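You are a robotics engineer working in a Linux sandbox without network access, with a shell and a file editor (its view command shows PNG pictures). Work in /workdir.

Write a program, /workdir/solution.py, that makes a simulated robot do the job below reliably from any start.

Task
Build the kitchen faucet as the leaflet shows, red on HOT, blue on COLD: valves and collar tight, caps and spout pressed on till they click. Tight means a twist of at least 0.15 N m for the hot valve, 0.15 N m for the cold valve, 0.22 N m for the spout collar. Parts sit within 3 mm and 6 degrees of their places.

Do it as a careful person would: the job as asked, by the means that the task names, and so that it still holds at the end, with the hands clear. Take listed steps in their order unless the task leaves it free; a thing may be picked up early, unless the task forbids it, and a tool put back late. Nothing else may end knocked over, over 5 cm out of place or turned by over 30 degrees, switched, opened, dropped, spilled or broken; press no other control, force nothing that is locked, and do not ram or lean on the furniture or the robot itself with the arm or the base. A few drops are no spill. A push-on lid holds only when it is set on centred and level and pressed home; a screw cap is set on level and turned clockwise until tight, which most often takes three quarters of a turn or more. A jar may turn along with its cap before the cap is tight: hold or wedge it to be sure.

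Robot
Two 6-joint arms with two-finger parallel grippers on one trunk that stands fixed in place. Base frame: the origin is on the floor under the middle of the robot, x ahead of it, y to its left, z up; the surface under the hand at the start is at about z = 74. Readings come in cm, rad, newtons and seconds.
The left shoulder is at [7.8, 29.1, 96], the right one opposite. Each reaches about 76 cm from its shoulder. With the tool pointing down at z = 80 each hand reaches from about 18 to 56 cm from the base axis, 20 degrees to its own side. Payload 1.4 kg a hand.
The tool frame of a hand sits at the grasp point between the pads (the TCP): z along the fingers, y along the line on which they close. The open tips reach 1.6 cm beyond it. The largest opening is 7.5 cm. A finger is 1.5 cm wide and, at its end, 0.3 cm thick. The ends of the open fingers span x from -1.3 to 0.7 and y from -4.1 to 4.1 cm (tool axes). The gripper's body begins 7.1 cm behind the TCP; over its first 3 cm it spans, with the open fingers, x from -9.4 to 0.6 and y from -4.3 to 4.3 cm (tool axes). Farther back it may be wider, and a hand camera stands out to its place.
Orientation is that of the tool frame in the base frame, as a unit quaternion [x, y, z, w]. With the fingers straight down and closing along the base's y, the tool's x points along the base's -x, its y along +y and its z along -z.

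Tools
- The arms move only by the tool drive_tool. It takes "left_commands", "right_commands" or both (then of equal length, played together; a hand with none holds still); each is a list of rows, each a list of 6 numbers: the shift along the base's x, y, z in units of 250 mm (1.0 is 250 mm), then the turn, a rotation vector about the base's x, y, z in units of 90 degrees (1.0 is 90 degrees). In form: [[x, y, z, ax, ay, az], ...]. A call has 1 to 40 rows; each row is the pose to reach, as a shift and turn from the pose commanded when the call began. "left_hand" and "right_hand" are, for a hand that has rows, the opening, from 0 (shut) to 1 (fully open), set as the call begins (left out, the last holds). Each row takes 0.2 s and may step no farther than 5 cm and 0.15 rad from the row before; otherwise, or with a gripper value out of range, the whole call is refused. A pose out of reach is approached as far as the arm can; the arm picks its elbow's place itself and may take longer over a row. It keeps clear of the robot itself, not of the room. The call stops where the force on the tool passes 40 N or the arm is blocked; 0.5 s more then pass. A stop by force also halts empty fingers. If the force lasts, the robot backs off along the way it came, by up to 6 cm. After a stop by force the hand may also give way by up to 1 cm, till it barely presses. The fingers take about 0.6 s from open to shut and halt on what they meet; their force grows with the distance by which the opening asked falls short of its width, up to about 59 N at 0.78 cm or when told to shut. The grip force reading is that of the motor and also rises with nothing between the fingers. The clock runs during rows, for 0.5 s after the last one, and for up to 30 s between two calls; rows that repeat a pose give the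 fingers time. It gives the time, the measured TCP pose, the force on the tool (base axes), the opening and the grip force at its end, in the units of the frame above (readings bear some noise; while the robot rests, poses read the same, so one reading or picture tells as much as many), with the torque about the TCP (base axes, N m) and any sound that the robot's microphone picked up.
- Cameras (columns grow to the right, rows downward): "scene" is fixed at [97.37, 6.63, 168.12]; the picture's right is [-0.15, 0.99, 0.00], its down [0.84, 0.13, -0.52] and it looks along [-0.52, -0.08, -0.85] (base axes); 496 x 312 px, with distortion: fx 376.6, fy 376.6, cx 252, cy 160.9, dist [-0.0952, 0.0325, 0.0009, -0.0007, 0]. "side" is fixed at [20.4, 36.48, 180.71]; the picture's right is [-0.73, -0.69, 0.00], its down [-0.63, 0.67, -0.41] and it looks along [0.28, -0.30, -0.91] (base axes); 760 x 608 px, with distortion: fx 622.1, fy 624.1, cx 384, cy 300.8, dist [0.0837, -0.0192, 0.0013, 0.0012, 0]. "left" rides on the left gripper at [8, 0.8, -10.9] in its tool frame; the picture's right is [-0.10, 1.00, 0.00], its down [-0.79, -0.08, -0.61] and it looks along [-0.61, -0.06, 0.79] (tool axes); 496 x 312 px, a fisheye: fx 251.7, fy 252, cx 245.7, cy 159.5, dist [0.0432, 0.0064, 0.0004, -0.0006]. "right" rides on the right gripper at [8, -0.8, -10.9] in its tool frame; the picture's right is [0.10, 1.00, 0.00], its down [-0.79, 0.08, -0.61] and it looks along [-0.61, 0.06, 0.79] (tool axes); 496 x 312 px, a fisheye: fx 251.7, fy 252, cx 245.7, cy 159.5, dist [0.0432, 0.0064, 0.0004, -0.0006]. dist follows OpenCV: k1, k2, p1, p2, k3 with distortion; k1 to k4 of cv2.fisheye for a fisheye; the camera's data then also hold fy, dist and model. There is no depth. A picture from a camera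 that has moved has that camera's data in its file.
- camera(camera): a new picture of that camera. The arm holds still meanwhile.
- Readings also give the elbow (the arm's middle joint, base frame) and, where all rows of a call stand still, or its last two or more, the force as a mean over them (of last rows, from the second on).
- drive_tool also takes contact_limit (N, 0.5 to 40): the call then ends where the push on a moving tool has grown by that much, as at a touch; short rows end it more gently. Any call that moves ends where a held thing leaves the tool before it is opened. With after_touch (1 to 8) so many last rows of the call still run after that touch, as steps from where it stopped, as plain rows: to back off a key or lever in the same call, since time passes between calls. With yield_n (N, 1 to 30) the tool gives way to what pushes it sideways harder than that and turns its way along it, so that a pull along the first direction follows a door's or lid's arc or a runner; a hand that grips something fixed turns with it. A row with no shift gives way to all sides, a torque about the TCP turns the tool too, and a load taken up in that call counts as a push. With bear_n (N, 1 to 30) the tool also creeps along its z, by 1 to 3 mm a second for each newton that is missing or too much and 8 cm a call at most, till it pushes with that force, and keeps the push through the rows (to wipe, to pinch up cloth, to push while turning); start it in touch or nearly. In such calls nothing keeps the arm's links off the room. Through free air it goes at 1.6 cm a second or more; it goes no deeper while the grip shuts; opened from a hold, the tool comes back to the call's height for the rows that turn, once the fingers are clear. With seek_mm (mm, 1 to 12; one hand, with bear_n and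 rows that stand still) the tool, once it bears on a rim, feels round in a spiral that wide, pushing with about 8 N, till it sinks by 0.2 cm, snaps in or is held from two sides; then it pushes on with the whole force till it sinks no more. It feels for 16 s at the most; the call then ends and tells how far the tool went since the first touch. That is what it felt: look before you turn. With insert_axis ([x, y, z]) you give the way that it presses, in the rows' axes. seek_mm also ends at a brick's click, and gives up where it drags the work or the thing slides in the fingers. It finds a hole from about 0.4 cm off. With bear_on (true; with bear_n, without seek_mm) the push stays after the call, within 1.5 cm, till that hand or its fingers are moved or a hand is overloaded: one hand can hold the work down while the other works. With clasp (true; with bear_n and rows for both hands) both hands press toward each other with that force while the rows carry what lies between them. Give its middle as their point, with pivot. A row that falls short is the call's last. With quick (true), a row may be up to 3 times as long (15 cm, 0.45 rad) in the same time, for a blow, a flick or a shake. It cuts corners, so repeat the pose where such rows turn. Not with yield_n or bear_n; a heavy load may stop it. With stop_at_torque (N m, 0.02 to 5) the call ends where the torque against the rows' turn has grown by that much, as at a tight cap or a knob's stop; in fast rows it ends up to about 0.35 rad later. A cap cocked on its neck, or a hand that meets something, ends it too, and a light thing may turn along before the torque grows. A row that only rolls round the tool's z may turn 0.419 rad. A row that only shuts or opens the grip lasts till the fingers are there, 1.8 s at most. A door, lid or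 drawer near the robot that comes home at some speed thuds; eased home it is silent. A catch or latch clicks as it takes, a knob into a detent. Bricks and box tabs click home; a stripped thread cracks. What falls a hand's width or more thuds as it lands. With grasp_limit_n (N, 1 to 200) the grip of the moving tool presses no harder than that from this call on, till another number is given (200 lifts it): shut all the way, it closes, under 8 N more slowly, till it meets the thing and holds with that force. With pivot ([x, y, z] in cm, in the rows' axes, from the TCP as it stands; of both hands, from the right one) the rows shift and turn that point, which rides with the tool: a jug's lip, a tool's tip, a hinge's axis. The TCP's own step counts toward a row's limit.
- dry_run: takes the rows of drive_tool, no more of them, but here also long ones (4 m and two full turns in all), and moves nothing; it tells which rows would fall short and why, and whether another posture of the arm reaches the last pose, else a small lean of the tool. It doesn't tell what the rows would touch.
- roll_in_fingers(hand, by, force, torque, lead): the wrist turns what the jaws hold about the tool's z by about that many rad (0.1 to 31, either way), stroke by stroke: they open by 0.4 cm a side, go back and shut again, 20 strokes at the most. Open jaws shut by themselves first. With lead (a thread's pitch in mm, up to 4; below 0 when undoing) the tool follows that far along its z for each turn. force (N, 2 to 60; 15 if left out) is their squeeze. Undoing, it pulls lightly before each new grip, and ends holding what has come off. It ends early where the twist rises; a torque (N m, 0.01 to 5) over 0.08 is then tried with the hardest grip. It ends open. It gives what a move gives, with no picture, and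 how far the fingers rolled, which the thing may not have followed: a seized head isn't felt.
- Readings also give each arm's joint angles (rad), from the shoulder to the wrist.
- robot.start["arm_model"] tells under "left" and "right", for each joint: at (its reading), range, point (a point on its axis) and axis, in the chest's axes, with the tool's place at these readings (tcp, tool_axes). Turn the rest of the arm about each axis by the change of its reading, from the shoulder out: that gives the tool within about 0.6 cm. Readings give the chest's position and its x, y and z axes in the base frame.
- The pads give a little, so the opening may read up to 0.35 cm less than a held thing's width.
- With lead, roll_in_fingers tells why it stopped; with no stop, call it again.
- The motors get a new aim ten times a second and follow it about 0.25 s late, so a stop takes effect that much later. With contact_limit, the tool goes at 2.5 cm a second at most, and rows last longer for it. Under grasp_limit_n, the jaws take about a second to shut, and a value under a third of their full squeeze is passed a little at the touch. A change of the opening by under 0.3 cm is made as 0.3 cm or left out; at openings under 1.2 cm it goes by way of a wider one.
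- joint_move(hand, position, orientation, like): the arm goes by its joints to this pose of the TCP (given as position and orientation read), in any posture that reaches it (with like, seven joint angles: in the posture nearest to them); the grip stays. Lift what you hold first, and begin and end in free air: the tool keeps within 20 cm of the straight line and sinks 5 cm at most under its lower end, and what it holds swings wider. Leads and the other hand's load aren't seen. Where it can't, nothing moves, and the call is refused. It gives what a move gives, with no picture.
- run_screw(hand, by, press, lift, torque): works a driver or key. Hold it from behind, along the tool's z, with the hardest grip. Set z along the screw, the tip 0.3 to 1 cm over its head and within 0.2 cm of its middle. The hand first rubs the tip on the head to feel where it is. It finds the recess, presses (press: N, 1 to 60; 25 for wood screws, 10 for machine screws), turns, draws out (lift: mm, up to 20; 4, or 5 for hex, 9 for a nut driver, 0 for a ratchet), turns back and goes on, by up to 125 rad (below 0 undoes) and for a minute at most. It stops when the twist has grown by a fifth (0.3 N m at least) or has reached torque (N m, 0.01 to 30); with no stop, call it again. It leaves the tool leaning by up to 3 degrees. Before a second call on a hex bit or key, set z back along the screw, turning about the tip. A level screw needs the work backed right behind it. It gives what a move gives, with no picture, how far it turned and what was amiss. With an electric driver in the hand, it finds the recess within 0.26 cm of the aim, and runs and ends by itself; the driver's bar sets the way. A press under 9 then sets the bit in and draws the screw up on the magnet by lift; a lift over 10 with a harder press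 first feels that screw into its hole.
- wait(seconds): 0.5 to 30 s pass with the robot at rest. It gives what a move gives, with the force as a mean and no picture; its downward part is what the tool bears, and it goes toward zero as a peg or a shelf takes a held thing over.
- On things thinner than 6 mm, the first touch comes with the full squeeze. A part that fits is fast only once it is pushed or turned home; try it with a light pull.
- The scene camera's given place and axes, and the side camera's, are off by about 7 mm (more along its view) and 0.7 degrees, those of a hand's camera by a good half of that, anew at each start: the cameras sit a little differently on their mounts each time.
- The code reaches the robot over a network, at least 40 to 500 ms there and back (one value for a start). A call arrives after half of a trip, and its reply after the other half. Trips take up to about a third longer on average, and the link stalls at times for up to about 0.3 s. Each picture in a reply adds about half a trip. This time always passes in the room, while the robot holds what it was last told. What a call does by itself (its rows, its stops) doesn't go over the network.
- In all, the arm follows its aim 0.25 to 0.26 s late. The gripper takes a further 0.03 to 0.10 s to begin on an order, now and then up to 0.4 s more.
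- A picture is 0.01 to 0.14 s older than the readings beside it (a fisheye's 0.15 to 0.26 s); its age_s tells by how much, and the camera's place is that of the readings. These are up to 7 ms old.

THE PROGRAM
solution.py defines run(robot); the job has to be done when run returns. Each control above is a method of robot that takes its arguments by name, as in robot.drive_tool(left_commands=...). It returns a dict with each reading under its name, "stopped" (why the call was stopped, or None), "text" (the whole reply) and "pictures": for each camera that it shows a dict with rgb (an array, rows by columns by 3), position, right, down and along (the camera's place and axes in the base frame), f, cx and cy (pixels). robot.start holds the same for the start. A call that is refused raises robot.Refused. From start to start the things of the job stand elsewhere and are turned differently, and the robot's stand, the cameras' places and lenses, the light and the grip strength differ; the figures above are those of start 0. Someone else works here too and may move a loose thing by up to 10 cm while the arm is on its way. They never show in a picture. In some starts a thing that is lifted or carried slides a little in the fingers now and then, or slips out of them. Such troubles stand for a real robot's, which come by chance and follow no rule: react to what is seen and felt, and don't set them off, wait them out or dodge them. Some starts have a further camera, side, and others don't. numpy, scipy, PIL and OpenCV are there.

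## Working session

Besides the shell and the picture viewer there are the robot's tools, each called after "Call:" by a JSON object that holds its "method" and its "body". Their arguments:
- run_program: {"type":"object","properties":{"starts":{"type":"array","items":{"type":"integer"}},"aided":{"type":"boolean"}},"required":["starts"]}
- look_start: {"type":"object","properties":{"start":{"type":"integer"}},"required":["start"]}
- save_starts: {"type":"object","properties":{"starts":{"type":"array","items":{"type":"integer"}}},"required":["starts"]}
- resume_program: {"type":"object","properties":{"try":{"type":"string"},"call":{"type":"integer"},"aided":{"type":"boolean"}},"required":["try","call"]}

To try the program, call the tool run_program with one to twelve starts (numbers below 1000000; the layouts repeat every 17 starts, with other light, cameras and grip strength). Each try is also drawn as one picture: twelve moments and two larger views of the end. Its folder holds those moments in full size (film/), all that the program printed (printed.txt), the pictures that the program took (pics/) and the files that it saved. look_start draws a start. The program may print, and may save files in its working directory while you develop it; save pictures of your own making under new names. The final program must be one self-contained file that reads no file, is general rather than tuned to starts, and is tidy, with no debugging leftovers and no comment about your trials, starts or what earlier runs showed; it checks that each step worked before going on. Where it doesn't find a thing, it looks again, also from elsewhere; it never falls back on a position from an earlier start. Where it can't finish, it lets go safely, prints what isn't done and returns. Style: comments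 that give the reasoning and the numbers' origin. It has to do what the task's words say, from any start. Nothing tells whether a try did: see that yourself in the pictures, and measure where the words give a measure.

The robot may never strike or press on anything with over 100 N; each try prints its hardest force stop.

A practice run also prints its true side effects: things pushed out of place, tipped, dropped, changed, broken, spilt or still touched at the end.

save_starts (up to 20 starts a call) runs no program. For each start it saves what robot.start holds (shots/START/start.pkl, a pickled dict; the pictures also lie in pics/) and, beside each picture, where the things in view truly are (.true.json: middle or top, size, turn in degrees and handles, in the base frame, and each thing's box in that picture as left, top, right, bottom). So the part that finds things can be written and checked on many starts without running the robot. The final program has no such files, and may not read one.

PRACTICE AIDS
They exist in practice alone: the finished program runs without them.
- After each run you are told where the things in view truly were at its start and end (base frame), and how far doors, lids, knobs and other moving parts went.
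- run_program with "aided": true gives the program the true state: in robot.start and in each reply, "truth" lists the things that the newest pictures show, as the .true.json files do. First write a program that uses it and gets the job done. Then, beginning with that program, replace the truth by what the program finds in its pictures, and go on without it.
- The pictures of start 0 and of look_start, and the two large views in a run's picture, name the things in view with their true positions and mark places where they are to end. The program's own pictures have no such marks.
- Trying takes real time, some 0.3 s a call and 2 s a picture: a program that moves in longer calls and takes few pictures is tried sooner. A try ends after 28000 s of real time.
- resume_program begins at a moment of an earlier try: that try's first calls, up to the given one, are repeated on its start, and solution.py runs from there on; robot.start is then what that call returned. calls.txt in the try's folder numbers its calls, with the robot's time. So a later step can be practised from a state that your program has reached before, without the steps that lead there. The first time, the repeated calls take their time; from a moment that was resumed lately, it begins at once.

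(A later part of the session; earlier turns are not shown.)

```bash
cd /workdir && wc -l src/*.py && ls runs | tail -30
```

```text
   170 src/10_geo.py
   160 src/20_arm.py
   185 src/30_plan.py
    95 src/40_see.py
   384 src/45_fit.py
    83 src/50_faucet.py
   110 src/55_parts.py
   278 src/60_scene.py
   224 src/65_grips.py
   232 src/70_crew.py
   141 src/75_hands.py
   325 src/80_fit_in.py
   195 src/85_job.py
  2582 total
030_start58
030_start59
030_start60
030_start61
030_start62
031_start63
031_start64
031_start65
031_start66
031_start67
031_start68
031_start69
031_start70
031_start71
031_start72
031_start73
031_start74
032_start75
032_start76
032_start77
032_start78
032_start79
032_start80
032_start81
032_start82
032_start83
032_start84
032_start85
032_start86
033_start76
```

```bash
cd /workdir && cat src/60_scene.py
```

```text
# ------------------------------------------------------------------ the scene

# The faucet is screwed to the table, so the table's edges, the walls at its left and back and
# the counter at its right, with the groceries on that, are measured from it.
TABLE_TOP = block(shift(7.0), 34.5, 48.5, 70.0, TABLE)
SURROUNDINGS = [block(shift(y=69.5), 80, 20, 0, 200), block(shift(63.0), 20, 80, 0, 200),
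                block(shift(y=-69.5), 80, 20, 0, 92), block(shift(y=-77.0), 80, 20, 0, 112)]
FAUCET_STEPS = [block(np.eye(4), 5, 15, TABLE, BLOCK_TOP), DECK]
FAUCET_PIPES = [drum(pipe.pose, pipe.corners[1, 0], DECK_TOP, pipe.corners[:, 1].max()) for pipe in PIPES]
FAUCET_BRACKETS = block(np.eye(4), 1.3, 17.6, TABLE, 75.0)
BOARD_TOP = 75.0
SOCKET = shift(6.4, -3.0)
SPOUT_BOARD = [block(np.eye(4), 10, 7.5, TABLE, BOARD_TOP), drum(SOCKET, 1.5, BOARD_TOP, 77.2),
               block(shift(-5.8, 4.3), 2.3, 1.5, BOARD_TOP, 75.6)]
VALVE_BOARD = [block(np.eye(4), 4, 7, TABLE, BOARD_TOP)] + [drum(shift(y=y), 0.3, BOARD_TOP, 76.4) for y in (-3.5, 3.5)]
# The leaflet is an A3 sheet that leans back from its lower edge.
LEAFLET_LEAN = math.radians(27)
LEAFLET = Solid(shift(z=TABLE) @ spin(Y, LEAFLET_LEAN) @ shift(4.0, 0, 14.85), (4.0, 21.0, 14.85))
UNDER_LEAFLET = block(shift(15.0), 15, 21, 0, 1)
LEAFLET_PATTERN = np.concatenate(
    [patch(0, 20.5, TABLE + up, TOP, -0.25, at=(up * math.tan(LEAFLET_LEAN) + 0.3, 0)) for up in (0.5, 2.0, 4.0, 8.0)]
    + [patch(0.75, 20.5, TABLE, TOP, 0.7, at=(-1.25, 0))]
    + [patch(0.5, 0.75, TABLE + 0.5, TOP, 0.15, at=(0.5, y)) for y in (-22.25, 22.25)])
HALF_TURN = np.radians(np.arange(-90, 90, 3))


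def over(solids, places, margin=0.0):
    """Which places (x, y) lie over or under one of the solids, or within margin of that."""
    points = np.concatenate([places[..., :2], 0 * places[..., :1]], -1)
    result = np.zeros(places.shape[:-1], bool)
    for solid in solids:
        result |= Solid(solid.pose, (*solid.half[:2], 1000), solid.is_round).gap(points) < margin
    return result


def board_pattern(board):
    half_x, half_y = board[0].half[:2]
    return np.r_[patch(half_x - 0.25, half_y - 0.25, BOARD_TOP, WOOD, 1.0),
                 patch(half_x + 1.5, half_y + 1.5, BOARD_TOP, WOOD, -0.8, hole=(half_x + 0.4, half_y + 0.4))]


def facing_side(picture, pose, radius, heights):
    """Pixels of the side that a round thing at this pose turns to the camera, a row for each height."""
    facing = heading(carry(inverse(pose), place_of(picture.pose))) + np.linspace(-0.9, 0.9, 21)
    side = np.stack(np.broadcast_arrays(radius * np.cos(facing), radius * np.sin(facing), np.c_[heights]), -1)
    return picture.project(carry(pose, side))


def band_colour(valve):
    """How red (above 0) or blue (below 0) the pictures of its fits show a valve's band."""
    shares = [sample(fit.picture.materials, facing_side(fit.picture, fit.pose, 0.97, [2.85, 3.05, 3.25])).reshape(-1, PALE + 1)
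              for fit in valve.fits]
    better_half = np.sort(shares, 1)[:, 32:].mean((0, 1))
    return better_half[RED] - better_half[BLUE]


def evidence(part):
    """What speaks for a fitted part against the same part end over end: the edges that were
    found, less half of those that are usual. A collar also has to be rough at its knurled foot,
    and is less likely to have landed on its head."""
    total = sum(fit.count * (fit.support - part.shape.usual / 2) for fit in part.fits)
    for fit in part.fits if part.shape is COLLAR else []:
        light = np.log(sample(fit.picture.smooth, facing_side(fit.picture, fit.pose, 1.65, np.arange(0.3, 4.55, 0.1))).mean(-1) + 20)
        rough = np.abs(light[2:] - light[:-2]) + 0.005
        total += 12 * (math.log(rough[:16].mean() / rough[-16:].mean()) - (part.pose[2, 2] < -0.8))
    return total


class Scene:
    """Where the faucet, the boards, the leaflet and the parts are."""

    def __init__(self, faucet_pose):
        self.faucet, self.hot_is_left = Thing(FAUCET, faucet_pose), True
        self.spout_board = self.valve_board = self.leaflet = None
        self.loose, self.built = [], []
        self.lost = []       # parts that have gone from where they were last known to be
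        self.phantoms = []   # parts that a closer look didn't bear out

    def find_hot_side(self, pictures):
        """A band round its middle marks each seat: red the HOT one, blue the COLD. It shows in slanting views."""
        redness = {1: [], -1: []}
        for picture, side in itertools.product(pictures, redness):
            seat = self.faucet.pose @ shift(y=side * SEAT_Y, z=BAND_HEIGHT)
            pixels = facing_side(picture, seat, 1.6, [-0.15, 0.0, 0.15])
            if unit(place_of(picture.pose) - place_of(seat))[2] < 0.92 and sample(picture.free, pixels).min() > 0.5:
                red, _, blue = np.log(sample(picture.smooth, pixels) + 4).mean((0, 1))
                redness[side].append(red - blue)
        if not all(redness.values()):
            raise Setback("the HOT and COLD marks weren't seen")
        self.hot_is_left = np.median(redness[1]) > np.median(redness[-1])

    def front(self):
        """The faucet's frame, turned so that HOT is toward y and the spout toward -x."""
        return self.faucet.pose @ spin(Z, 0.0 if self.hot_is_left else math.pi)

    def whole(self):
        """The faucet with the parts that are built in."""
        parts = [Thing(part.shape, inverse(self.faucet.pose) @ part.pose) for part in self.built]
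        return Thing(Shape(FAUCET.pieces + parts, FAUCET.middle, FAUCET.size), self.faucet.pose)

    def missing(self):
        """The kinds of the parts that are neither built in nor known to be somewhere."""
        return list((Counter(PARTS) - Counter(part.shape for part in self.loose + self.built)).elements())

    def doubt(self, part):
        """Give up a loose part that a closer look doesn't bear out; it has been moved, or was never there."""
        self.loose.remove(part)
        self.lost.append(part)
        # A poor find, or one on the faucet's chrome, mustn't be taken for the part again and again.
        if 0 < part.rating < 0.8 or np.any(self.ground(carry(part.pose, part.shape.body)) > TABLE):
            self.phantoms.append(part)

    def rested(self, part):
        """The part tilted into its nearest rest, unless it leans on something."""
        axis = part.pose[:3, 2]
        lean = min((math.acos(rest[2, 2]) - math.acos(np.clip(axis[2], -1, 1)) for rest in part.shape.rests), key=abs)
        if abs(lean) < 0.15 and part.shape is not SPOUT and np.ptp(self.ground(carry(part.pose, part.shape.body))) == 0:
            part.pose = frame(part.middle, lean * unit(np.cross(UP, axis))) @ shift(*-part.middle) @ part.pose
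        return part

    def on_faucet(self, solids):
        return placed(self.faucet.pose, solids)

    def fixtures(self):
        return (self.on_faucet(FAUCET_STEPS + FAUCET_PIPES + [FAUCET_BRACKETS] + SURROUNDINGS) + placed(self.leaflet, [LEAFLET])
                + placed(self.spout_board, SPOUT_BOARD) + placed(self.valve_board, VALVE_BOARD))

    def hiding(self):
        """The larger things that a part may be hidden behind."""
        return (self.on_faucet(FAUCET_STEPS + FAUCET_PIPES) + placed(self.leaflet, [LEAFLET])
                + placed(self.spout_board, SPOUT_BOARD[1:2]) + [PLATFORM] + self.built)

    def trust(self, eye, points):
        """Hidden points tell nothing; those seen against anything but the table or a board, little."""
        ground = eye + (points - eye) * ((eye[2] - TABLE) / (eye[2] - points[:, 2:]))
        calm = over(self.on_faucet([TABLE_TOP]), ground, -0.5) & ~hidden(eye, ground, self.hiding())
        trust = np.ones(len(points))
        trust[~calm] = 0.15 * ~hidden(eye, points[~calm], self.hiding())
        return trust

    def ground(self, places):
        """The height of what a part would rest on at these places."""
        height = np.full(places.shape[:-1], TABLE)
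        for solid in (placed(self.spout_board, SPOUT_BOARD[:1]) + placed(self.valve_board, VALVE_BOARD[:1])
                      + self.on_faucet(FAUCET_STEPS)):
            height[over([solid], places)] = solid.pose[2, 3] + solid.half[2]
        return height

    def to_edge(self, places):
        """How far places are from the table's front edge, the only one that a part can fall over."""
        return carry(inverse(self.faucet.pose), places)[..., 0] + TABLE_TOP.half[0] - TABLE_TOP.pose[0, 3]

    def hazard(self, places):
        """What speaks against carrying a part along these places. A part that falls bounces and
        rolls off by about half its fall, which can take it over the edge or into a nook."""
        stray = 2.0 + 0.45 * np.maximum(places[1:, 2] - TABLE, 0)
        steps = np.linalg.norm(np.diff(places, axis=0), axis=1) + 0.5
        return np.average(np.exp(-self.to_edge(places[1:]) / stray) + 0.02 * stray, weights=steps) + 0.001 * steps.sum()

    def table_span(self):
        return carry(self.faucet.pose, [(-29, -50, 0), (32, 50, 0)])[:, :2]

    def find_boards(self, pictures, least):
        """Find the boards anew where their patterns score at least that; in full view they score about 0.85.
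        Returns the overview of the table, and which of its places the leaflet may be at."""
        steps = self.on_faucet(FAUCET_STEPS)
        view = Overview(pictures, *self.table_span(), trust=lambda eye, points: ~hidden(eye, points, steps))
        free = over(self.on_faucet([TABLE_TOP]), view.grid, -3) & ~over(steps, view.grid, 3)
        self.spout_board = view.best(board_pattern(SPOUT_BOARD), HALF_TURN, free, least, self.spout_board)
        free &= ~over(placed(self.spout_board, SPOUT_BOARD), view.grid, 3)
        self.valve_board = view.best(board_pattern(VALVE_BOARD), HALF_TURN, free, least, self.valve_board)
        return view, free & over(self.on_faucet([block(shift(26.0), 20, 50, 0, 1)]), view.grid)

    def find_fixtures(self, pictures):
        view, free = self.find_boards(pictures, 0.5)
        self.leaflet = view.best(LEAFLET_PATTERN, HALF_TURN / 2, free, 0.6, self.leaflet)

    def guesses(self, pictures, kinds, span, most):
        """Parts at rest in the places whose colours suit each kind best."""
        view = Overview(pictures, *span, ground=self.ground, trust=self.trust)
        table = self.on_faucet([TABLE_TOP])
        anywhere = over(table, view.grid, 0.5) & ~over(self.on_faucet(FAUCET_PIPES), view.grid, 0.5)
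        anywhere &= np.min([np.linalg.norm(view.grid - arm_base(side)[:2], axis=-1) for side in SIDES.values()], axis=0) < 72
        # The faucet's metal and the table's edges suit many a pattern.
        anywhere = anywhere * np.where(over(self.on_faucet([DECK, FAUCET_BRACKETS]), view.grid, 1.0) | ~over(table, view.grid, -1.0), 0.5, 1.0)
        guesses = []
        for kind in dict.fromkeys(kinds):
            # The leaflet's edge looks like chrome, but no part's middle comes that close to it.
            odds = anywhere * ~over(placed(self.leaflet, [UNDER_LEAFLET]), view.grid, 0.4 * np.ptp(kind.body[:, 1]))
            for rest, pattern in kind.patterns:
                yaws = kind.yaws(rest)
                scores = np.array([view.match(pattern, yaw) for yaw in yaws]) * odds
                best = scores.max(0)
                peaks = np.argwhere((best == ndimage.maximum_filter(best, 17)) & (best > 0.08))
                for i, j in sorted(peaks.tolist(), key=lambda peak: -best[tuple(peak)])[:most]:
                    place = shift(*view.grid[i, j], view.ground[i, j]) @ spin(Z, yaws[scores[:, i, j].argmax()])
                    guesses.append(Thing(kind, place @ rest))
        if SPOUT in kinds and self.spout_board is not None:     # its chrome hardly shows, but its socket is known
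            guesses += [Thing(SPOUT, self.spout_board @ spin(Z, yaw) @ raised(SOCKET, BOARD_TOP)) for yaw in (0, math.pi)]
        return guesses

    def strays(self, pictures, kinds, most):
        """Parts that lie on the faucet or lean against it in any way. Random poses are dropped onto
        it, and those whose colours suit the pictures are shaken till they suit them best."""
        whole, dice = self.whole(), np.random.default_rng(0)
        low, high = carry(self.faucet.pose, [(-12, -22, TABLE), (12, 22, TABLE + 16)])
        view = Overview(pictures, low[:2], high[:2], trust=lambda eye, points: ~hidden(eye, points, [whole]))
        room = np.stack(np.meshgrid(*map(np.arange, low, high, [CELL] * 3), indexing="ij"), -1)
        shares = np.stack([view.layer(height) for height in room[0, 0, :, 2]], 2) ** 2
        filled = whole.contains(room) | (room[..., 2] <= self.ground(view.grid)[..., None])
        fall = room[..., 2] - np.maximum.accumulate(room[..., 2] * filled, 2)

        def cells(poses, rows):
            return tuple(np.clip(np.round((carry(poses, rows[:, :3]) - low) / CELL).astype(int), 0, np.array(fall.shape) - 1).T)

        def shaken(poses, rows, way, lean, yaw):
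            own, (dx, dy, dz, ax, ay, az) = rows[rows[:, 4] > 0], dice.uniform(-1, 1, (6, len(poses)))
            pivots = shift(*carry(poses, [own[:, :3].mean(0)])[:, 0].T)
            poses = shift(way * dx, way * dy, way * dz) @ pivots @ spin(Z, yaw * az) @ spin(X, lean * ax) @ spin(Y, lean * ay) @ inverse(pivots) @ poses
            poses = raised(poses, CELL - fall[cells(poses, own)].min(0))
            colours = np.sign(rows[:, 4]) @ shares[cells(poses, rows) + (rows[:, 3:4].astype(int),)]
            return poses, colours / len(own) - 3 * filled[cells(poses, own)].mean(0)

        strays = []
        for kind in dict.fromkeys(kinds):
            for rest, pattern in kind.patterns:
                rows = dice.choice(pattern, 120, p=np.abs(pattern[:, 4]) / np.abs(pattern[:, 4]).sum())
                poses, scores = shaken(self.faucet.pose @ shift(*dice.uniform((-8, -18, 78), (8, 18, 88), (60000, 3)).T), rows, 0, 0.7, math.pi)
                for count in np.geomspace(15000, 200, 30).astype(int):
                    kept = np.argsort(-scores)[:count]
                    tried, new = shaken(poses[kept], rows, 0.5, 0.2, 0.3)
                    poses, scores = np.where((new > scores[kept])[:, None, None], tried, poses[kept]), np.maximum(new, scores[kept])
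                for _ in range(most):
                    if scores.max() > 0.05:
                        strays.append(Thing(kind, poses[scores.argmax()] @ rest)); strays[-1].score = scores.max()
                        scores[np.linalg.norm(place_of(poses) - place_of(poses[scores.argmax()]), axis=1) < 1.5] = 0
        return strays

    def examined(self, guess, pictures):
        """The guess as the three pictures that show it best make it out, with a rating of about
        1 if it is right and under 0.6 if it is wrong."""
        kind, hiding = guess.shape, self.hiding()
        points = carry(guess.pose, kind.body[::len(kind.body) // 40])
        shares = [(sample(p.free, p.project(points)) * ~hidden(place_of(p.pose), points, hiding)).mean() for p in pictures]
        worth = np.square(shares) / [distance(place_of(p.pose), guess.middle) for p in pictures]
        pictures = [pictures[k] for k in np.argsort(worth)[::-1][:3] if worth[k] > 0.4 * max(worth)]
        shifts, turns = (0.6, 0.6, 0.15), (0.03, 0.03, 0.15)
        ends = [end.located(pictures, spread_of(shifts, turns), hiding) for end in [guess, guess.flipped()][:1 + kind.reversible]
                if pictures and end.fit(pictures[0], shifts, turns, hiding).support > 0.45 * kind.usual]
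        if not ends:
            return guess
        part = max(ends, key=evidence)
        if np.ptp(self.ground(points)) > 0 and part.support > 0.3 * kind.usual:      # it may lean on a step
            leaning = part.located(pictures, spread_of(0.4, 0.2), hiding)
            part = leaning if leaning.support > 1.05 * part.support else part
        part.rating = part.support / kind.usual * min(2.5 * max(shares), 1.0)      # a few edges are easily matched
        if kind in (HOT_VALVE, COLD_VALVE) and part.fits:
            part.rating *= ramp(band_colour(part) * (1 if kind is HOT_VALVE else -1), -0.05, 0.08)
        part.rating *= 0.8 ** sum(other.shape is kind and distance(other.middle, part.middle) < 2.5 for other in self.phantoms)
        return self.rested(part)

    def find_parts(self, pictures, span, least=0.55):
        """Add the best rated parts of the missing kinds to the loose ones, no two in one place."""
        parts = [self.examined(guess, pictures) for guess in self.guesses(pictures, self.missing(), span, 6)]
        for part in sorted(parts, key=lambda part: -part.rating):
            if part.rating > least and part.shape in self.missing() and not any(overlap(part, other) for other in self.built):
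                rivals = [other for other in self.loose if overlap(part, other)]
                if all(other.shape is not part.shape and other.rating < part.rating for other in rivals):
                    self.loose = [other for other in self.loose if other not in rivals] + [part]
        self.lost = [part for part in self.lost if part.shape in self.missing()]


def overlap(one, two):
    """Whether two parts would fill the same room."""
    return any(b.contains(carry(a.pose, a.shape.body[::7])).mean() > 0.08 for a, b in ((one, two), (two, one))) \
        or distance(one.middle, two.middle) < 1.2
```

```bash
cd /workdir && cat src/70_crew.py src/85_job.py
```

```text
# ------------------------------------------------------------------ moving and looking

def parked(arm):
    """A pose high at the arm's own side, out of the other arm's way."""
    return shift(25.0, 33.0 * arm.side, 103.0) @ pointing(0, 0.15)


class Crew:
    """Both arms in the room: it moves them clear of everything known, and looks with their cameras."""

    def __init__(self, robot):
        self.rig = Rig(robot)
        self.arms = [Arm(self.rig, name) for name in SIDES]
        self.scene = None
        self.unseen = []         # room to stay out of until it has been looked at
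        self.daring = 0.0        # how much tighter than usual a way may be, once wider ones have failed

    def other(self, arm):
        return self.arms[arm is self.arms[0]]

    def nearest_arm(self, place):
        return min(self.arms, key=lambda arm: distance(arm_base(arm.side), place))

    def things(self):
        """Everything that stands on the table or beside it."""
        if self.scene is None:
            return self.unseen + TRUNK
        return self.unseen + TRUNK + self.scene.fixtures() + solids_of(self.scene.loose + self.scene.built)

    def solids(self, arm, other_parked=False):
        other = self.other(arm)
        table = block(np.eye(4), 200, 200, 0, TABLE)
        held = [] if other.held is None else solids_of([other.holding()])
        return self.things() + [table] + held + arm_solids(other, parked(other) if other_parked else other.pose)

    def insist(self, arrived):
        if not arrived:
            raise Setback(self.rig.readings["stopped"] or "a pose was out of reach")

    def go(self, arm, goal, opening=None):
        """Move to the goal by a clear way. If the fingers are to change, they travel with the narrower opening."""
        if opening is not None and opening < arm.opening:
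            arm.hold_still(1, opening=opening)
        load = None
        if arm.held is not None:
            points = carry(arm.held.pose, HANDLING[arm.held.shape].points[::3])
            load = np.c_[points, np.full(len(points), 0.3)]
        poses, lack = route(arm, arm.pose, goal, self.solids(arm), load, load is not None and self.scene.hazard)
        if lack > 2.0 + self.daring:
            raise Setback("no clear way was found")
        if not arm.drive(poses, step=3.6 if load is None and lack < 1.0 else 1.8, turn=0.14, rest=1):
            reason = self.rig.readings["stopped"]
            arm.nudge(2.0 * UP, step=1.0)      # off whatever it has met
            raise Setback(reason or "a pose was out of reach")
        # In free air the hand rests near its aim, unless the robot has changed that after a stop.
        if distance(place_of(arm.aim), place_of(arm.read_pose())) > 0.55 and np.linalg.norm(arm.reading("force")) < 8:
            arm.aim = arm.read_pose()
            self.insist(arm.drive(goal))
        if opening is not None and opening > arm.opening + 0.1:
            arm.hold_still(1, opening=opening)

    def park(self, arm):
        if distance(place_of(arm.pose), place_of(parked(arm))) > 5:
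            try:
                self.go(arm, parked(arm))
            except Setback:      # the other arm may have to make way first
                self.go(self.other(arm), parked(self.other(arm)))
                self.go(arm, parked(arm))

    def look(self, arm):
        self.rig.call("wait", seconds=0.5)      # a picture is a quarter of a second old, and the arm lags as much
        return Picture(arm, self.rig.call("camera", camera=arm.name)["pictures"][arm.name])

    def viewpoint_for(self, arm, points, slant, away, azimuth=0.0, unlike=(), hiding=(), solids=()):
        """The best tool pose to see these points from, and what speaks against it.

        slant, away and azimuth (counted from the arm's own direction to them) are wishes;
        the view should differ from those of the pictures in unlike."""
        target = np.mean(points, axis=0)
        turns, slants, aways = (v.ravel() for v in np.meshgrid(
            np.arange(-2.0, 2.01, 0.2), np.arange(0, 1.35, 0.11), away * np.array([0.85, 1, 1.25, 1.55])))
        tools = viewpoint(arm, target, heading(target - arm_base(arm.side)) + turns, slants, aways[:, None])
        eyes = place_of(tools @ arm.mount)
        costs = (slants - slant) ** 2 + 0.25 * (turns - azimuth) ** 2 + 4 * np.log(aways / away) ** 2
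        for picture in unlike:
            costs += 2 * np.exp(-((unit(eyes - target) - unit(place_of(picture.pose) - target)) ** 2).sum(1) / 0.6 ** 2)
        costs += strain(arm, tools, arm.opening if arm.held else FULL_OPENING, self.solids(arm) + list(solids), 3.0)
        hiding = list(hiding) + ([] if self.scene is None else self.scene.hiding())
        best = np.argsort(costs)[:150]
        costs[best] += [5 * hidden(eye, points, hiding).mean() for eye in eyes[best]]
        k = best[np.argmin(costs[best])]
        return tools[k], costs[k]

    def look_at(self, arm, points, slant, away, **wishes):
        """A picture of these points, or None if the arm finds no place to take it from."""
        tool, cost = self.viewpoint_for(arm, np.reshape(points, (-1, 3)), slant, away, **wishes)
        if cost > 12:
            return None
        self.go(arm, tool, None if arm.held else FULL_OPENING)
        return self.look(arm)

    def try_looks(self, arm, views):
        """Pictures for a list of look_at's arguments, leaving out those that can't be had."""
        self.park(self.other(arm))
        pictures = []
        for points, slant, away, wishes in views:
            try:
                pictures.append(self.look_at(arm, points, slant, away, **wishes))
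            except Setback:
                continue
        return [picture for picture in pictures if picture is not None]

    # -------------------------------------------------------------- the first survey

    def survey(self):
        """Find the faucet, calibrate the arms on it, and find the fixtures and the parts."""
        # Until they are found, the spout (18 cm tall) and the wall at the left may be anywhere.
        self.unseen = [block(shift(60.0), 42, 60, 0, 91), block(shift(y=66.0), 100, 20, 0, 200), block(shift(88.0), 20, 60, 0, 102)]
        pictures = []
        for away, slant in ((33, 0.0), (38, 0.4), (33, 0.8)):
            for arm in self.arms:
                places = [(24, 32), (42, 34), (60, 34), (62, 6), (44, 6), (25, 4)]
                mine = self.try_looks(arm, [((x, y * arm.side, TABLE), slant, away, {}) for x, y in places])
                find_fingertips(arm, mine)
                pictures += mine
            spotted = spot_faucet(pictures)
            fits = [fit for fit in (Thing(FAUCET, pose).fit(picture, 0.7, 0.05) for picture, pose in spotted) if fit.support > 0.45]
            if len({fit.picture.arm for fit in fits}) == len(self.arms):
                break
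        else:
            raise Setback("the faucet wasn't found")
        self.scene = Scene(spotted[0][1])
        self.scene.faucet.fits = fits
        calibrate(self.scene.faucet)
        self.refine(pictures, (0.5,))

        # Views from all round make each joint's error show. The small parts are under 7 cm tall.
        self.unseen = [block(self.scene.faucet.pose, 40, 50, 0, 81)] + (
            self.unseen[:1] if self.scene.spout_board is None else [block(self.scene.spout_board, 11, 9, 0, 93)])
        views = [(0, -1.2, 0.5, 27), (6, -0.6, 0.2, 24), (-6, 0, 0.8, 26), (8, 0, 0.3, 20),
                 (6, 0.6, 0.7, 22), (0, 1.2, 0.3, 26), (3, 0.9, 0.1, 22), (0, -0.3, 0.5, 21)]
        for arm in self.arms[::-1]:
            pictures += self.try_looks(arm, [(carry(self.scene.faucet.pose, (0, y * arm.side, 79)), slant, away,
                                              {"azimuth": azimuth * arm.side}) for y, azimuth, slant, away in views])
        self.refine(pictures, (0.4, 0.25, 0.15))
        self.scene.find_hot_side(pictures)
        self.scene.find_parts(pictures, self.scene.table_span())
        for part in [part for part in self.scene.loose if part.rating < 0.75]:      # the true one may be in the way elsewhere
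            with contextlib.suppress(Setback):
                self.inspect(part, self.nearest_arm(part.middle))
        self.unseen = []
        if self.scene.missing():
            self.search(pictures)

    def refine(self, pictures, leeways):
        """Calibrate on the faucet anew, with each of these leeways (cm) for its fits, and find the fixtures."""
        faucet = self.scene.faucet
        for leeway in leeways:
            for picture in pictures:
                picture.reckon()
            fits = [faucet.fit(picture, leeway, leeway / 18) for picture in pictures]
            faucet.fits = [fit for fit in fits if fit.support > 0.45 and fit.count > 80]
            calibrate(faucet)
        for picture in pictures:
            picture.reckon()
        self.scene.find_fixtures(pictures)

    # -------------------------------------------------------------- looking for parts

    def scan(self, places, pictures, away):
        """Add pictures until each of the places shows well in about two, or is found to be hidden."""
        def worth(picture):
            eye = place_of(picture.pose)
            seen = sample(picture.free, picture.project(places)) * self.scene.trust(eye, places)
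            return seen * np.minimum((away / np.linalg.norm(places - eye, axis=1)) ** 3, 1)

        need = 1.5 - sum(worth(picture) for picture in pictures) + np.zeros(len(places))
        near = np.exp(-((places[:, None] - places) ** 2).sum(-1) / 10 ** 2)
        for arm in sorted(self.arms, key=lambda arm: arm.pose[2, 3]):
            mine = places[:, 1] * arm.side >= 0
            while (need[mine] > 0.3).any():
                k = np.argmax(near @ np.maximum(need, 0) * (need > 0.3) * mine)
                earlier = [picture for picture in pictures if worth(picture)[k] > 0.3]
                for picture in self.try_looks(arm, [(places[k], 0.3, 0.85 * away, {"unlike": earlier})]):
                    pictures.append(picture)
                    need -= worth(picture)
                need -= 0.8 * near[k] ** 3

    def search(self, pictures, near=None, reach=14.0, away=30.0):
        """Look over the table, or only within reach of a place, for the parts that are missing."""
        scene = self.scene
        places = carry(scene.faucet.pose, [(x, y, TABLE) for x in np.arange(-25, 24, 4.0) for y in np.arange(-46, 47, 4.0)])
        places[:, 2] = scene.ground(places) + 0.8
        wanted = ~over(placed(scene.leaflet, [UNDER_LEAFLET]), places)
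        span = scene.table_span()
        if near is not None:
            wanted &= np.linalg.norm(places[:, :2] - near[:2], axis=1) < reach
            span = near[:2] - reach - 4, near[:2] + reach + 4
        # A missing part may stand anywhere on the table, a lost one also where it was or 10 cm from there.
        self.unseen = [block(scene.faucet.pose, 40, 50, 0, 81)] + [
            drum(shift(*part.middle[:2]), part.shape.size + 10, 0, carry(part.pose, part.shape.body)[:, 2].max())
            for part in scene.lost]
        if SPOUT in scene.missing() and scene.spout_board is not None:
            self.unseen.append(block(scene.spout_board, 11, 9, 0, 93))
        try:
            self.scan(places[wanted], pictures, away)
        finally:
            self.unseen = []
        scene.find_boards(pictures, 0.65)      # they may have been moved, by hand or by a falling part
        scene.find_parts(pictures, span, 0.55 if near is None else 0.72)      # a poor find nearby mustn't end the search

    def inspect(self, part, arm):
        """The loose part as close pictures of this arm show it, and those pictures."""
        kind, pictures, scene = part.shape, [], self.scene
        points = carry(part.pose, HANDLING[kind].points[::len(HANDLING[kind].points) // 8])
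        scene.loose.remove(part)
        others = list(scene.loose)
        scene.loose.append(part)
        for azimuth in (-0.5, 0.5, 0.0):
            wishes = {"azimuth": azimuth * arm.side, "unlike": pictures}
            pictures += self.try_looks(arm, [(points, 1.0 if kind is SPOUT else 0.45, 17 + 1.3 * kind.size, wishes)])
            if len(pictures) > 1:
                span = part.middle[:2] - kind.size - 4, part.middle[:2] + kind.size + 4
                found = [scene.examined(guess, pictures) for guess in [Thing(kind, part.pose)] + scene.guesses(pictures, [kind], span, 2)]
                seen = max(found, key=lambda seen: seen.rating * (not any(overlap(seen, other) for other in others + scene.built)))
                if seen.rating > 0.65:
                    scene.loose[-1] = seen
                    return seen, pictures
        scene.doubt(part)
        raise Setback(f"the {kind.name} isn't where it was")


# ------------------------------------------------------------------ the job

class Defeat(Exception):
    """The job can't be finished."""


class Job(Fitter):
    """Builds the faucet step by step, and takes a step up anew where it goes wrong."""

    def __init__(self, robot):
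        super().__init__(robot)
        self.left = list(STEPS)      # the steps that aren't done yet
        self.current = None          # the one that was last taken up
        self.parts = {}              # for each step, the part that is built in

    def next_move(self, part, step, for_later=False):
        """The move that brings this loose part nearer to its place."""
        everything = self.scene.loose
        self.scene.loose = [other for other in everything if other is not part]
        solids = {arm: self.solids(arm, other_parked=True) for arm in self.arms}
        spots = free_spots(self.scene, self.things())
        self.scene.loose = everything
        return Planner(part.shape, self.scene, solids, self.shunned).plan(
            part.pose, self.goal(step, step.release), self.approach_height(step) - step.release, spots, for_later)

    def candidates(self, step):
        """The loose parts for this step, the one farthest to its side first."""
        parts = [part for part in self.scene.loose if part.shape is step.kind]
        return sorted(parts, key=lambda part: -step.side * carry(inverse(self.scene.front()), part.middle)[1])

    def fetch(self, step, for_later=False):
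        """Pick up a part for this step; returns the move that it is taken for."""
        for away in (30.0, 24.0, 20.0):
            if not self.candidates(step):
                self.search([], away=away)
        if not self.candidates(step):
            raise Defeat(f"no {step.kind.name} was found")
        part = self.candidates(step)[0]
        move = self.next_move(part, step, for_later)
        arm = move.arm or self.nearest_arm(part.middle)
        for _ in range(2):       # an arm finds its way best by its own camera
            part, pictures = self.inspect(part, arm)
            move = self.next_move(part, step, for_later)
            if move.arm in (arm, None):
                break
            arm = move.arm
        if move.cost > 30:
            if part.rating < 0.8:
                self.scene.doubt(part)
            raise Setback(f"the {step.kind.name} is out of reach")
        self.park(self.other(move.arm))
        self.take(move, part, [picture for picture in pictures if picture.arm is move.arm])
        return move

    def bring_forward(self, step):
        """Move this step's part now if it will be hard to get at once the faucet has grown beside it."""
        scene, earlier = self.scene, STEPS[:STEPS.index(step)]
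        parts = self.candidates(step)
        if not parts or not over(scene.on_faucet([block(shift(8.0), 20, 25, 0, 1)]), parts[0].middle[None])[0]:
            return
        self.scene = copy.copy(scene)
        self.scene.built = [Thing(each.kind, self.goal(each, each.seated)) for each in earlier]
        self.scene.loose = [part for part in scene.loose if part.shape in [each.kind for each in STEPS[len(earlier):]]]
        later = self.next_move(parts[0], step).cost
        self.scene = scene
        if later > 3 and self.next_move(parts[0], step, for_later=True).cost < later - 0.5:
            move = self.fetch(step, for_later=True)
            self.keep_at(self.set_down, move.arm, move.put, move.rest)

    def keep_at(self, action, arm, *arguments):
        """Do something with the held part. While that stays in the hand, a further try risks
        less than laying it aside, above all with the spout, which would fall over."""
        for left in reversed(range(4 if arm.held.shape is SPOUT else 2)):
            try:
                return action(arm, *arguments)
            except Setback:
                if not left or arm.held is None or arm.slipped or arm.width < EMPTY:
                    raise
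                self.daring += 1.5

    def put_in(self, step):
        # A part that has fallen from the hand and isn't found nearby may have fallen onto its place.
        again, self.current = self.current is step, step
        self.scene.loose = [part for part in self.scene.loose if not (again and self.hangs_on_post(step, part))]
        if again and step.kind in self.scene.missing() and self.confirm(self.nearest_arm(place_of(self.goal(step, 0))), step):
            return
        for _ in range(4):
            move = self.fetch(step)
            if move.rest is None:
                break
            self.keep_at(self.set_down, move.arm, move.put, move.rest)
        else:
            raise Setback(f"the {step.name} couldn't be brought into a good grip")
        arm, opening, clicks = move.arm, move.grip.opening, self.rig.clicks
        self.keep_at(self.insert, arm, step, move.put)
        if step.kind is SEAL:
            self.slip_on(arm)
            opening = 2.0       # the inner fingertip opens across the post's top
        part = arm.holding()
        self.scene.lost.append(part)      # until it is seen again
        self.let_go(arm, opening, HANDLING[step.kind].clear_way(inverse(arm.held.pose)))
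        if not self.confirm(arm, step, part.pose, self.rig.clicks > clicks):
            raise Setback(f"the {step.name} doesn't sit well")

    def confirm(self, arm, step, pose=None, clicked=False):
        """Whether this step's part is built in. If it is seen at its place but isn't, it counts as loose."""
        seen, sits = self.check(arm, step, pose)
        for _ in range(5):
            if not sits and seen.rating > 0.45 and self.hangs_on_post(step, seen):
                seen, sits = self.check(self.ease_down(step, seen), step, seen.pose)
        goal = self.goal(step, step.rests_at)
        # Only its click tells that a pressed part is home, and that is believed unless the part shows elsewhere.
        built = clicked and (seen.rating < 0.6 or distance(place_of(seen.pose), place_of(goal)) < 0.8) if step.push else sits
        if built:
            self.parts[step] = Thing(step.kind, turned_like(goal, seen.pose, 0.0))
            self.scene.built.append(self.parts[step])
        elif seen.rating > 0.6:
            self.scene.loose.append(Thing(step.kind, seen.pose))
        self.scene.lost = [part for part in self.scene.lost if part.shape in self.scene.missing()]
        return built

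    def do(self, step):
        if step not in self.parts:
            self.put_in(step)
        if step.twist:
            self.screw(step, self.parts[step])
        if step.kind is SPOUT:
            self.square_up(step, self.parts[step])
        self.left.remove(step)

    def heed_pops(self):
        """A pop tells that a pressed part has been knocked loose, so the one nearest to the hand is put on anew."""
        while self.rig.pops:
            place, pressed = self.rig.pops.pop(), [step for step in self.parts if step.push]
            if pressed:
                step = min(pressed, key=lambda step: distance(place[:2], self.parts[step].middle[:2]))
                self.scene.built.remove(self.parts[step])
                self.scene.loose.append(self.parts.pop(step))
                self.left.insert(0, step)

    def recover(self):
        """Empty the hands, and look round the places where parts were lost."""
        for arm in self.arms:
            if arm.held is not None:
                if arm.slipped or arm.width < EMPTY:
                    self.scene.lost.append(arm.holding())
                    arm.held, arm.slipped = None, False
                    arm.nudge(3.0 * UP, step=1.0)
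                else:
                    self.lay_aside(arm)
        while self.scene.lost:
            part = self.scene.lost[0]
            self.search([], near=part.middle, reach=10.0 + part.shape.size)
            self.scene.lost = [other for other in self.scene.lost if other is not part]

    def persist(self, action, *arguments, tries=7):
        for k in range(tries):
            self.daring = 1.5 * max(k - 1, 0)
            try:
                if k:
                    self.recover()
                return action(*arguments)
            except Setback as setback:
                print(f"Setback: {setback}")
        raise Defeat("it went wrong too often")

    def build(self):
        for step in STEPS:
            self.persist(self.bring_forward, step)
        while self.left:
            self.persist(self.do, self.left[0])
            self.heed_pops()

    def stand_down(self):
        """Put away what is held, and take the hands clear."""
        for arm in sorted(self.arms, key=lambda arm: arm.held is None):
            with contextlib.suppress(Setback):
                if arm.held is not None:
                    self.lay_aside(arm)
        for arm in self.arms[::-1] + self.arms:      # one may be in the other's way
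            with contextlib.suppress(Setback):
                self.park(arm)


def run(robot):
    job = Job(robot)
    try:
        job.persist(job.survey, tries=2)
        job.build()
    except Defeat as defeat:
        print(f"Giving up: {defeat}")
    job.stand_down()
    print("Not done: " + ", ".join(step.name for step in job.left) if job.left else "The faucet is built.")
```

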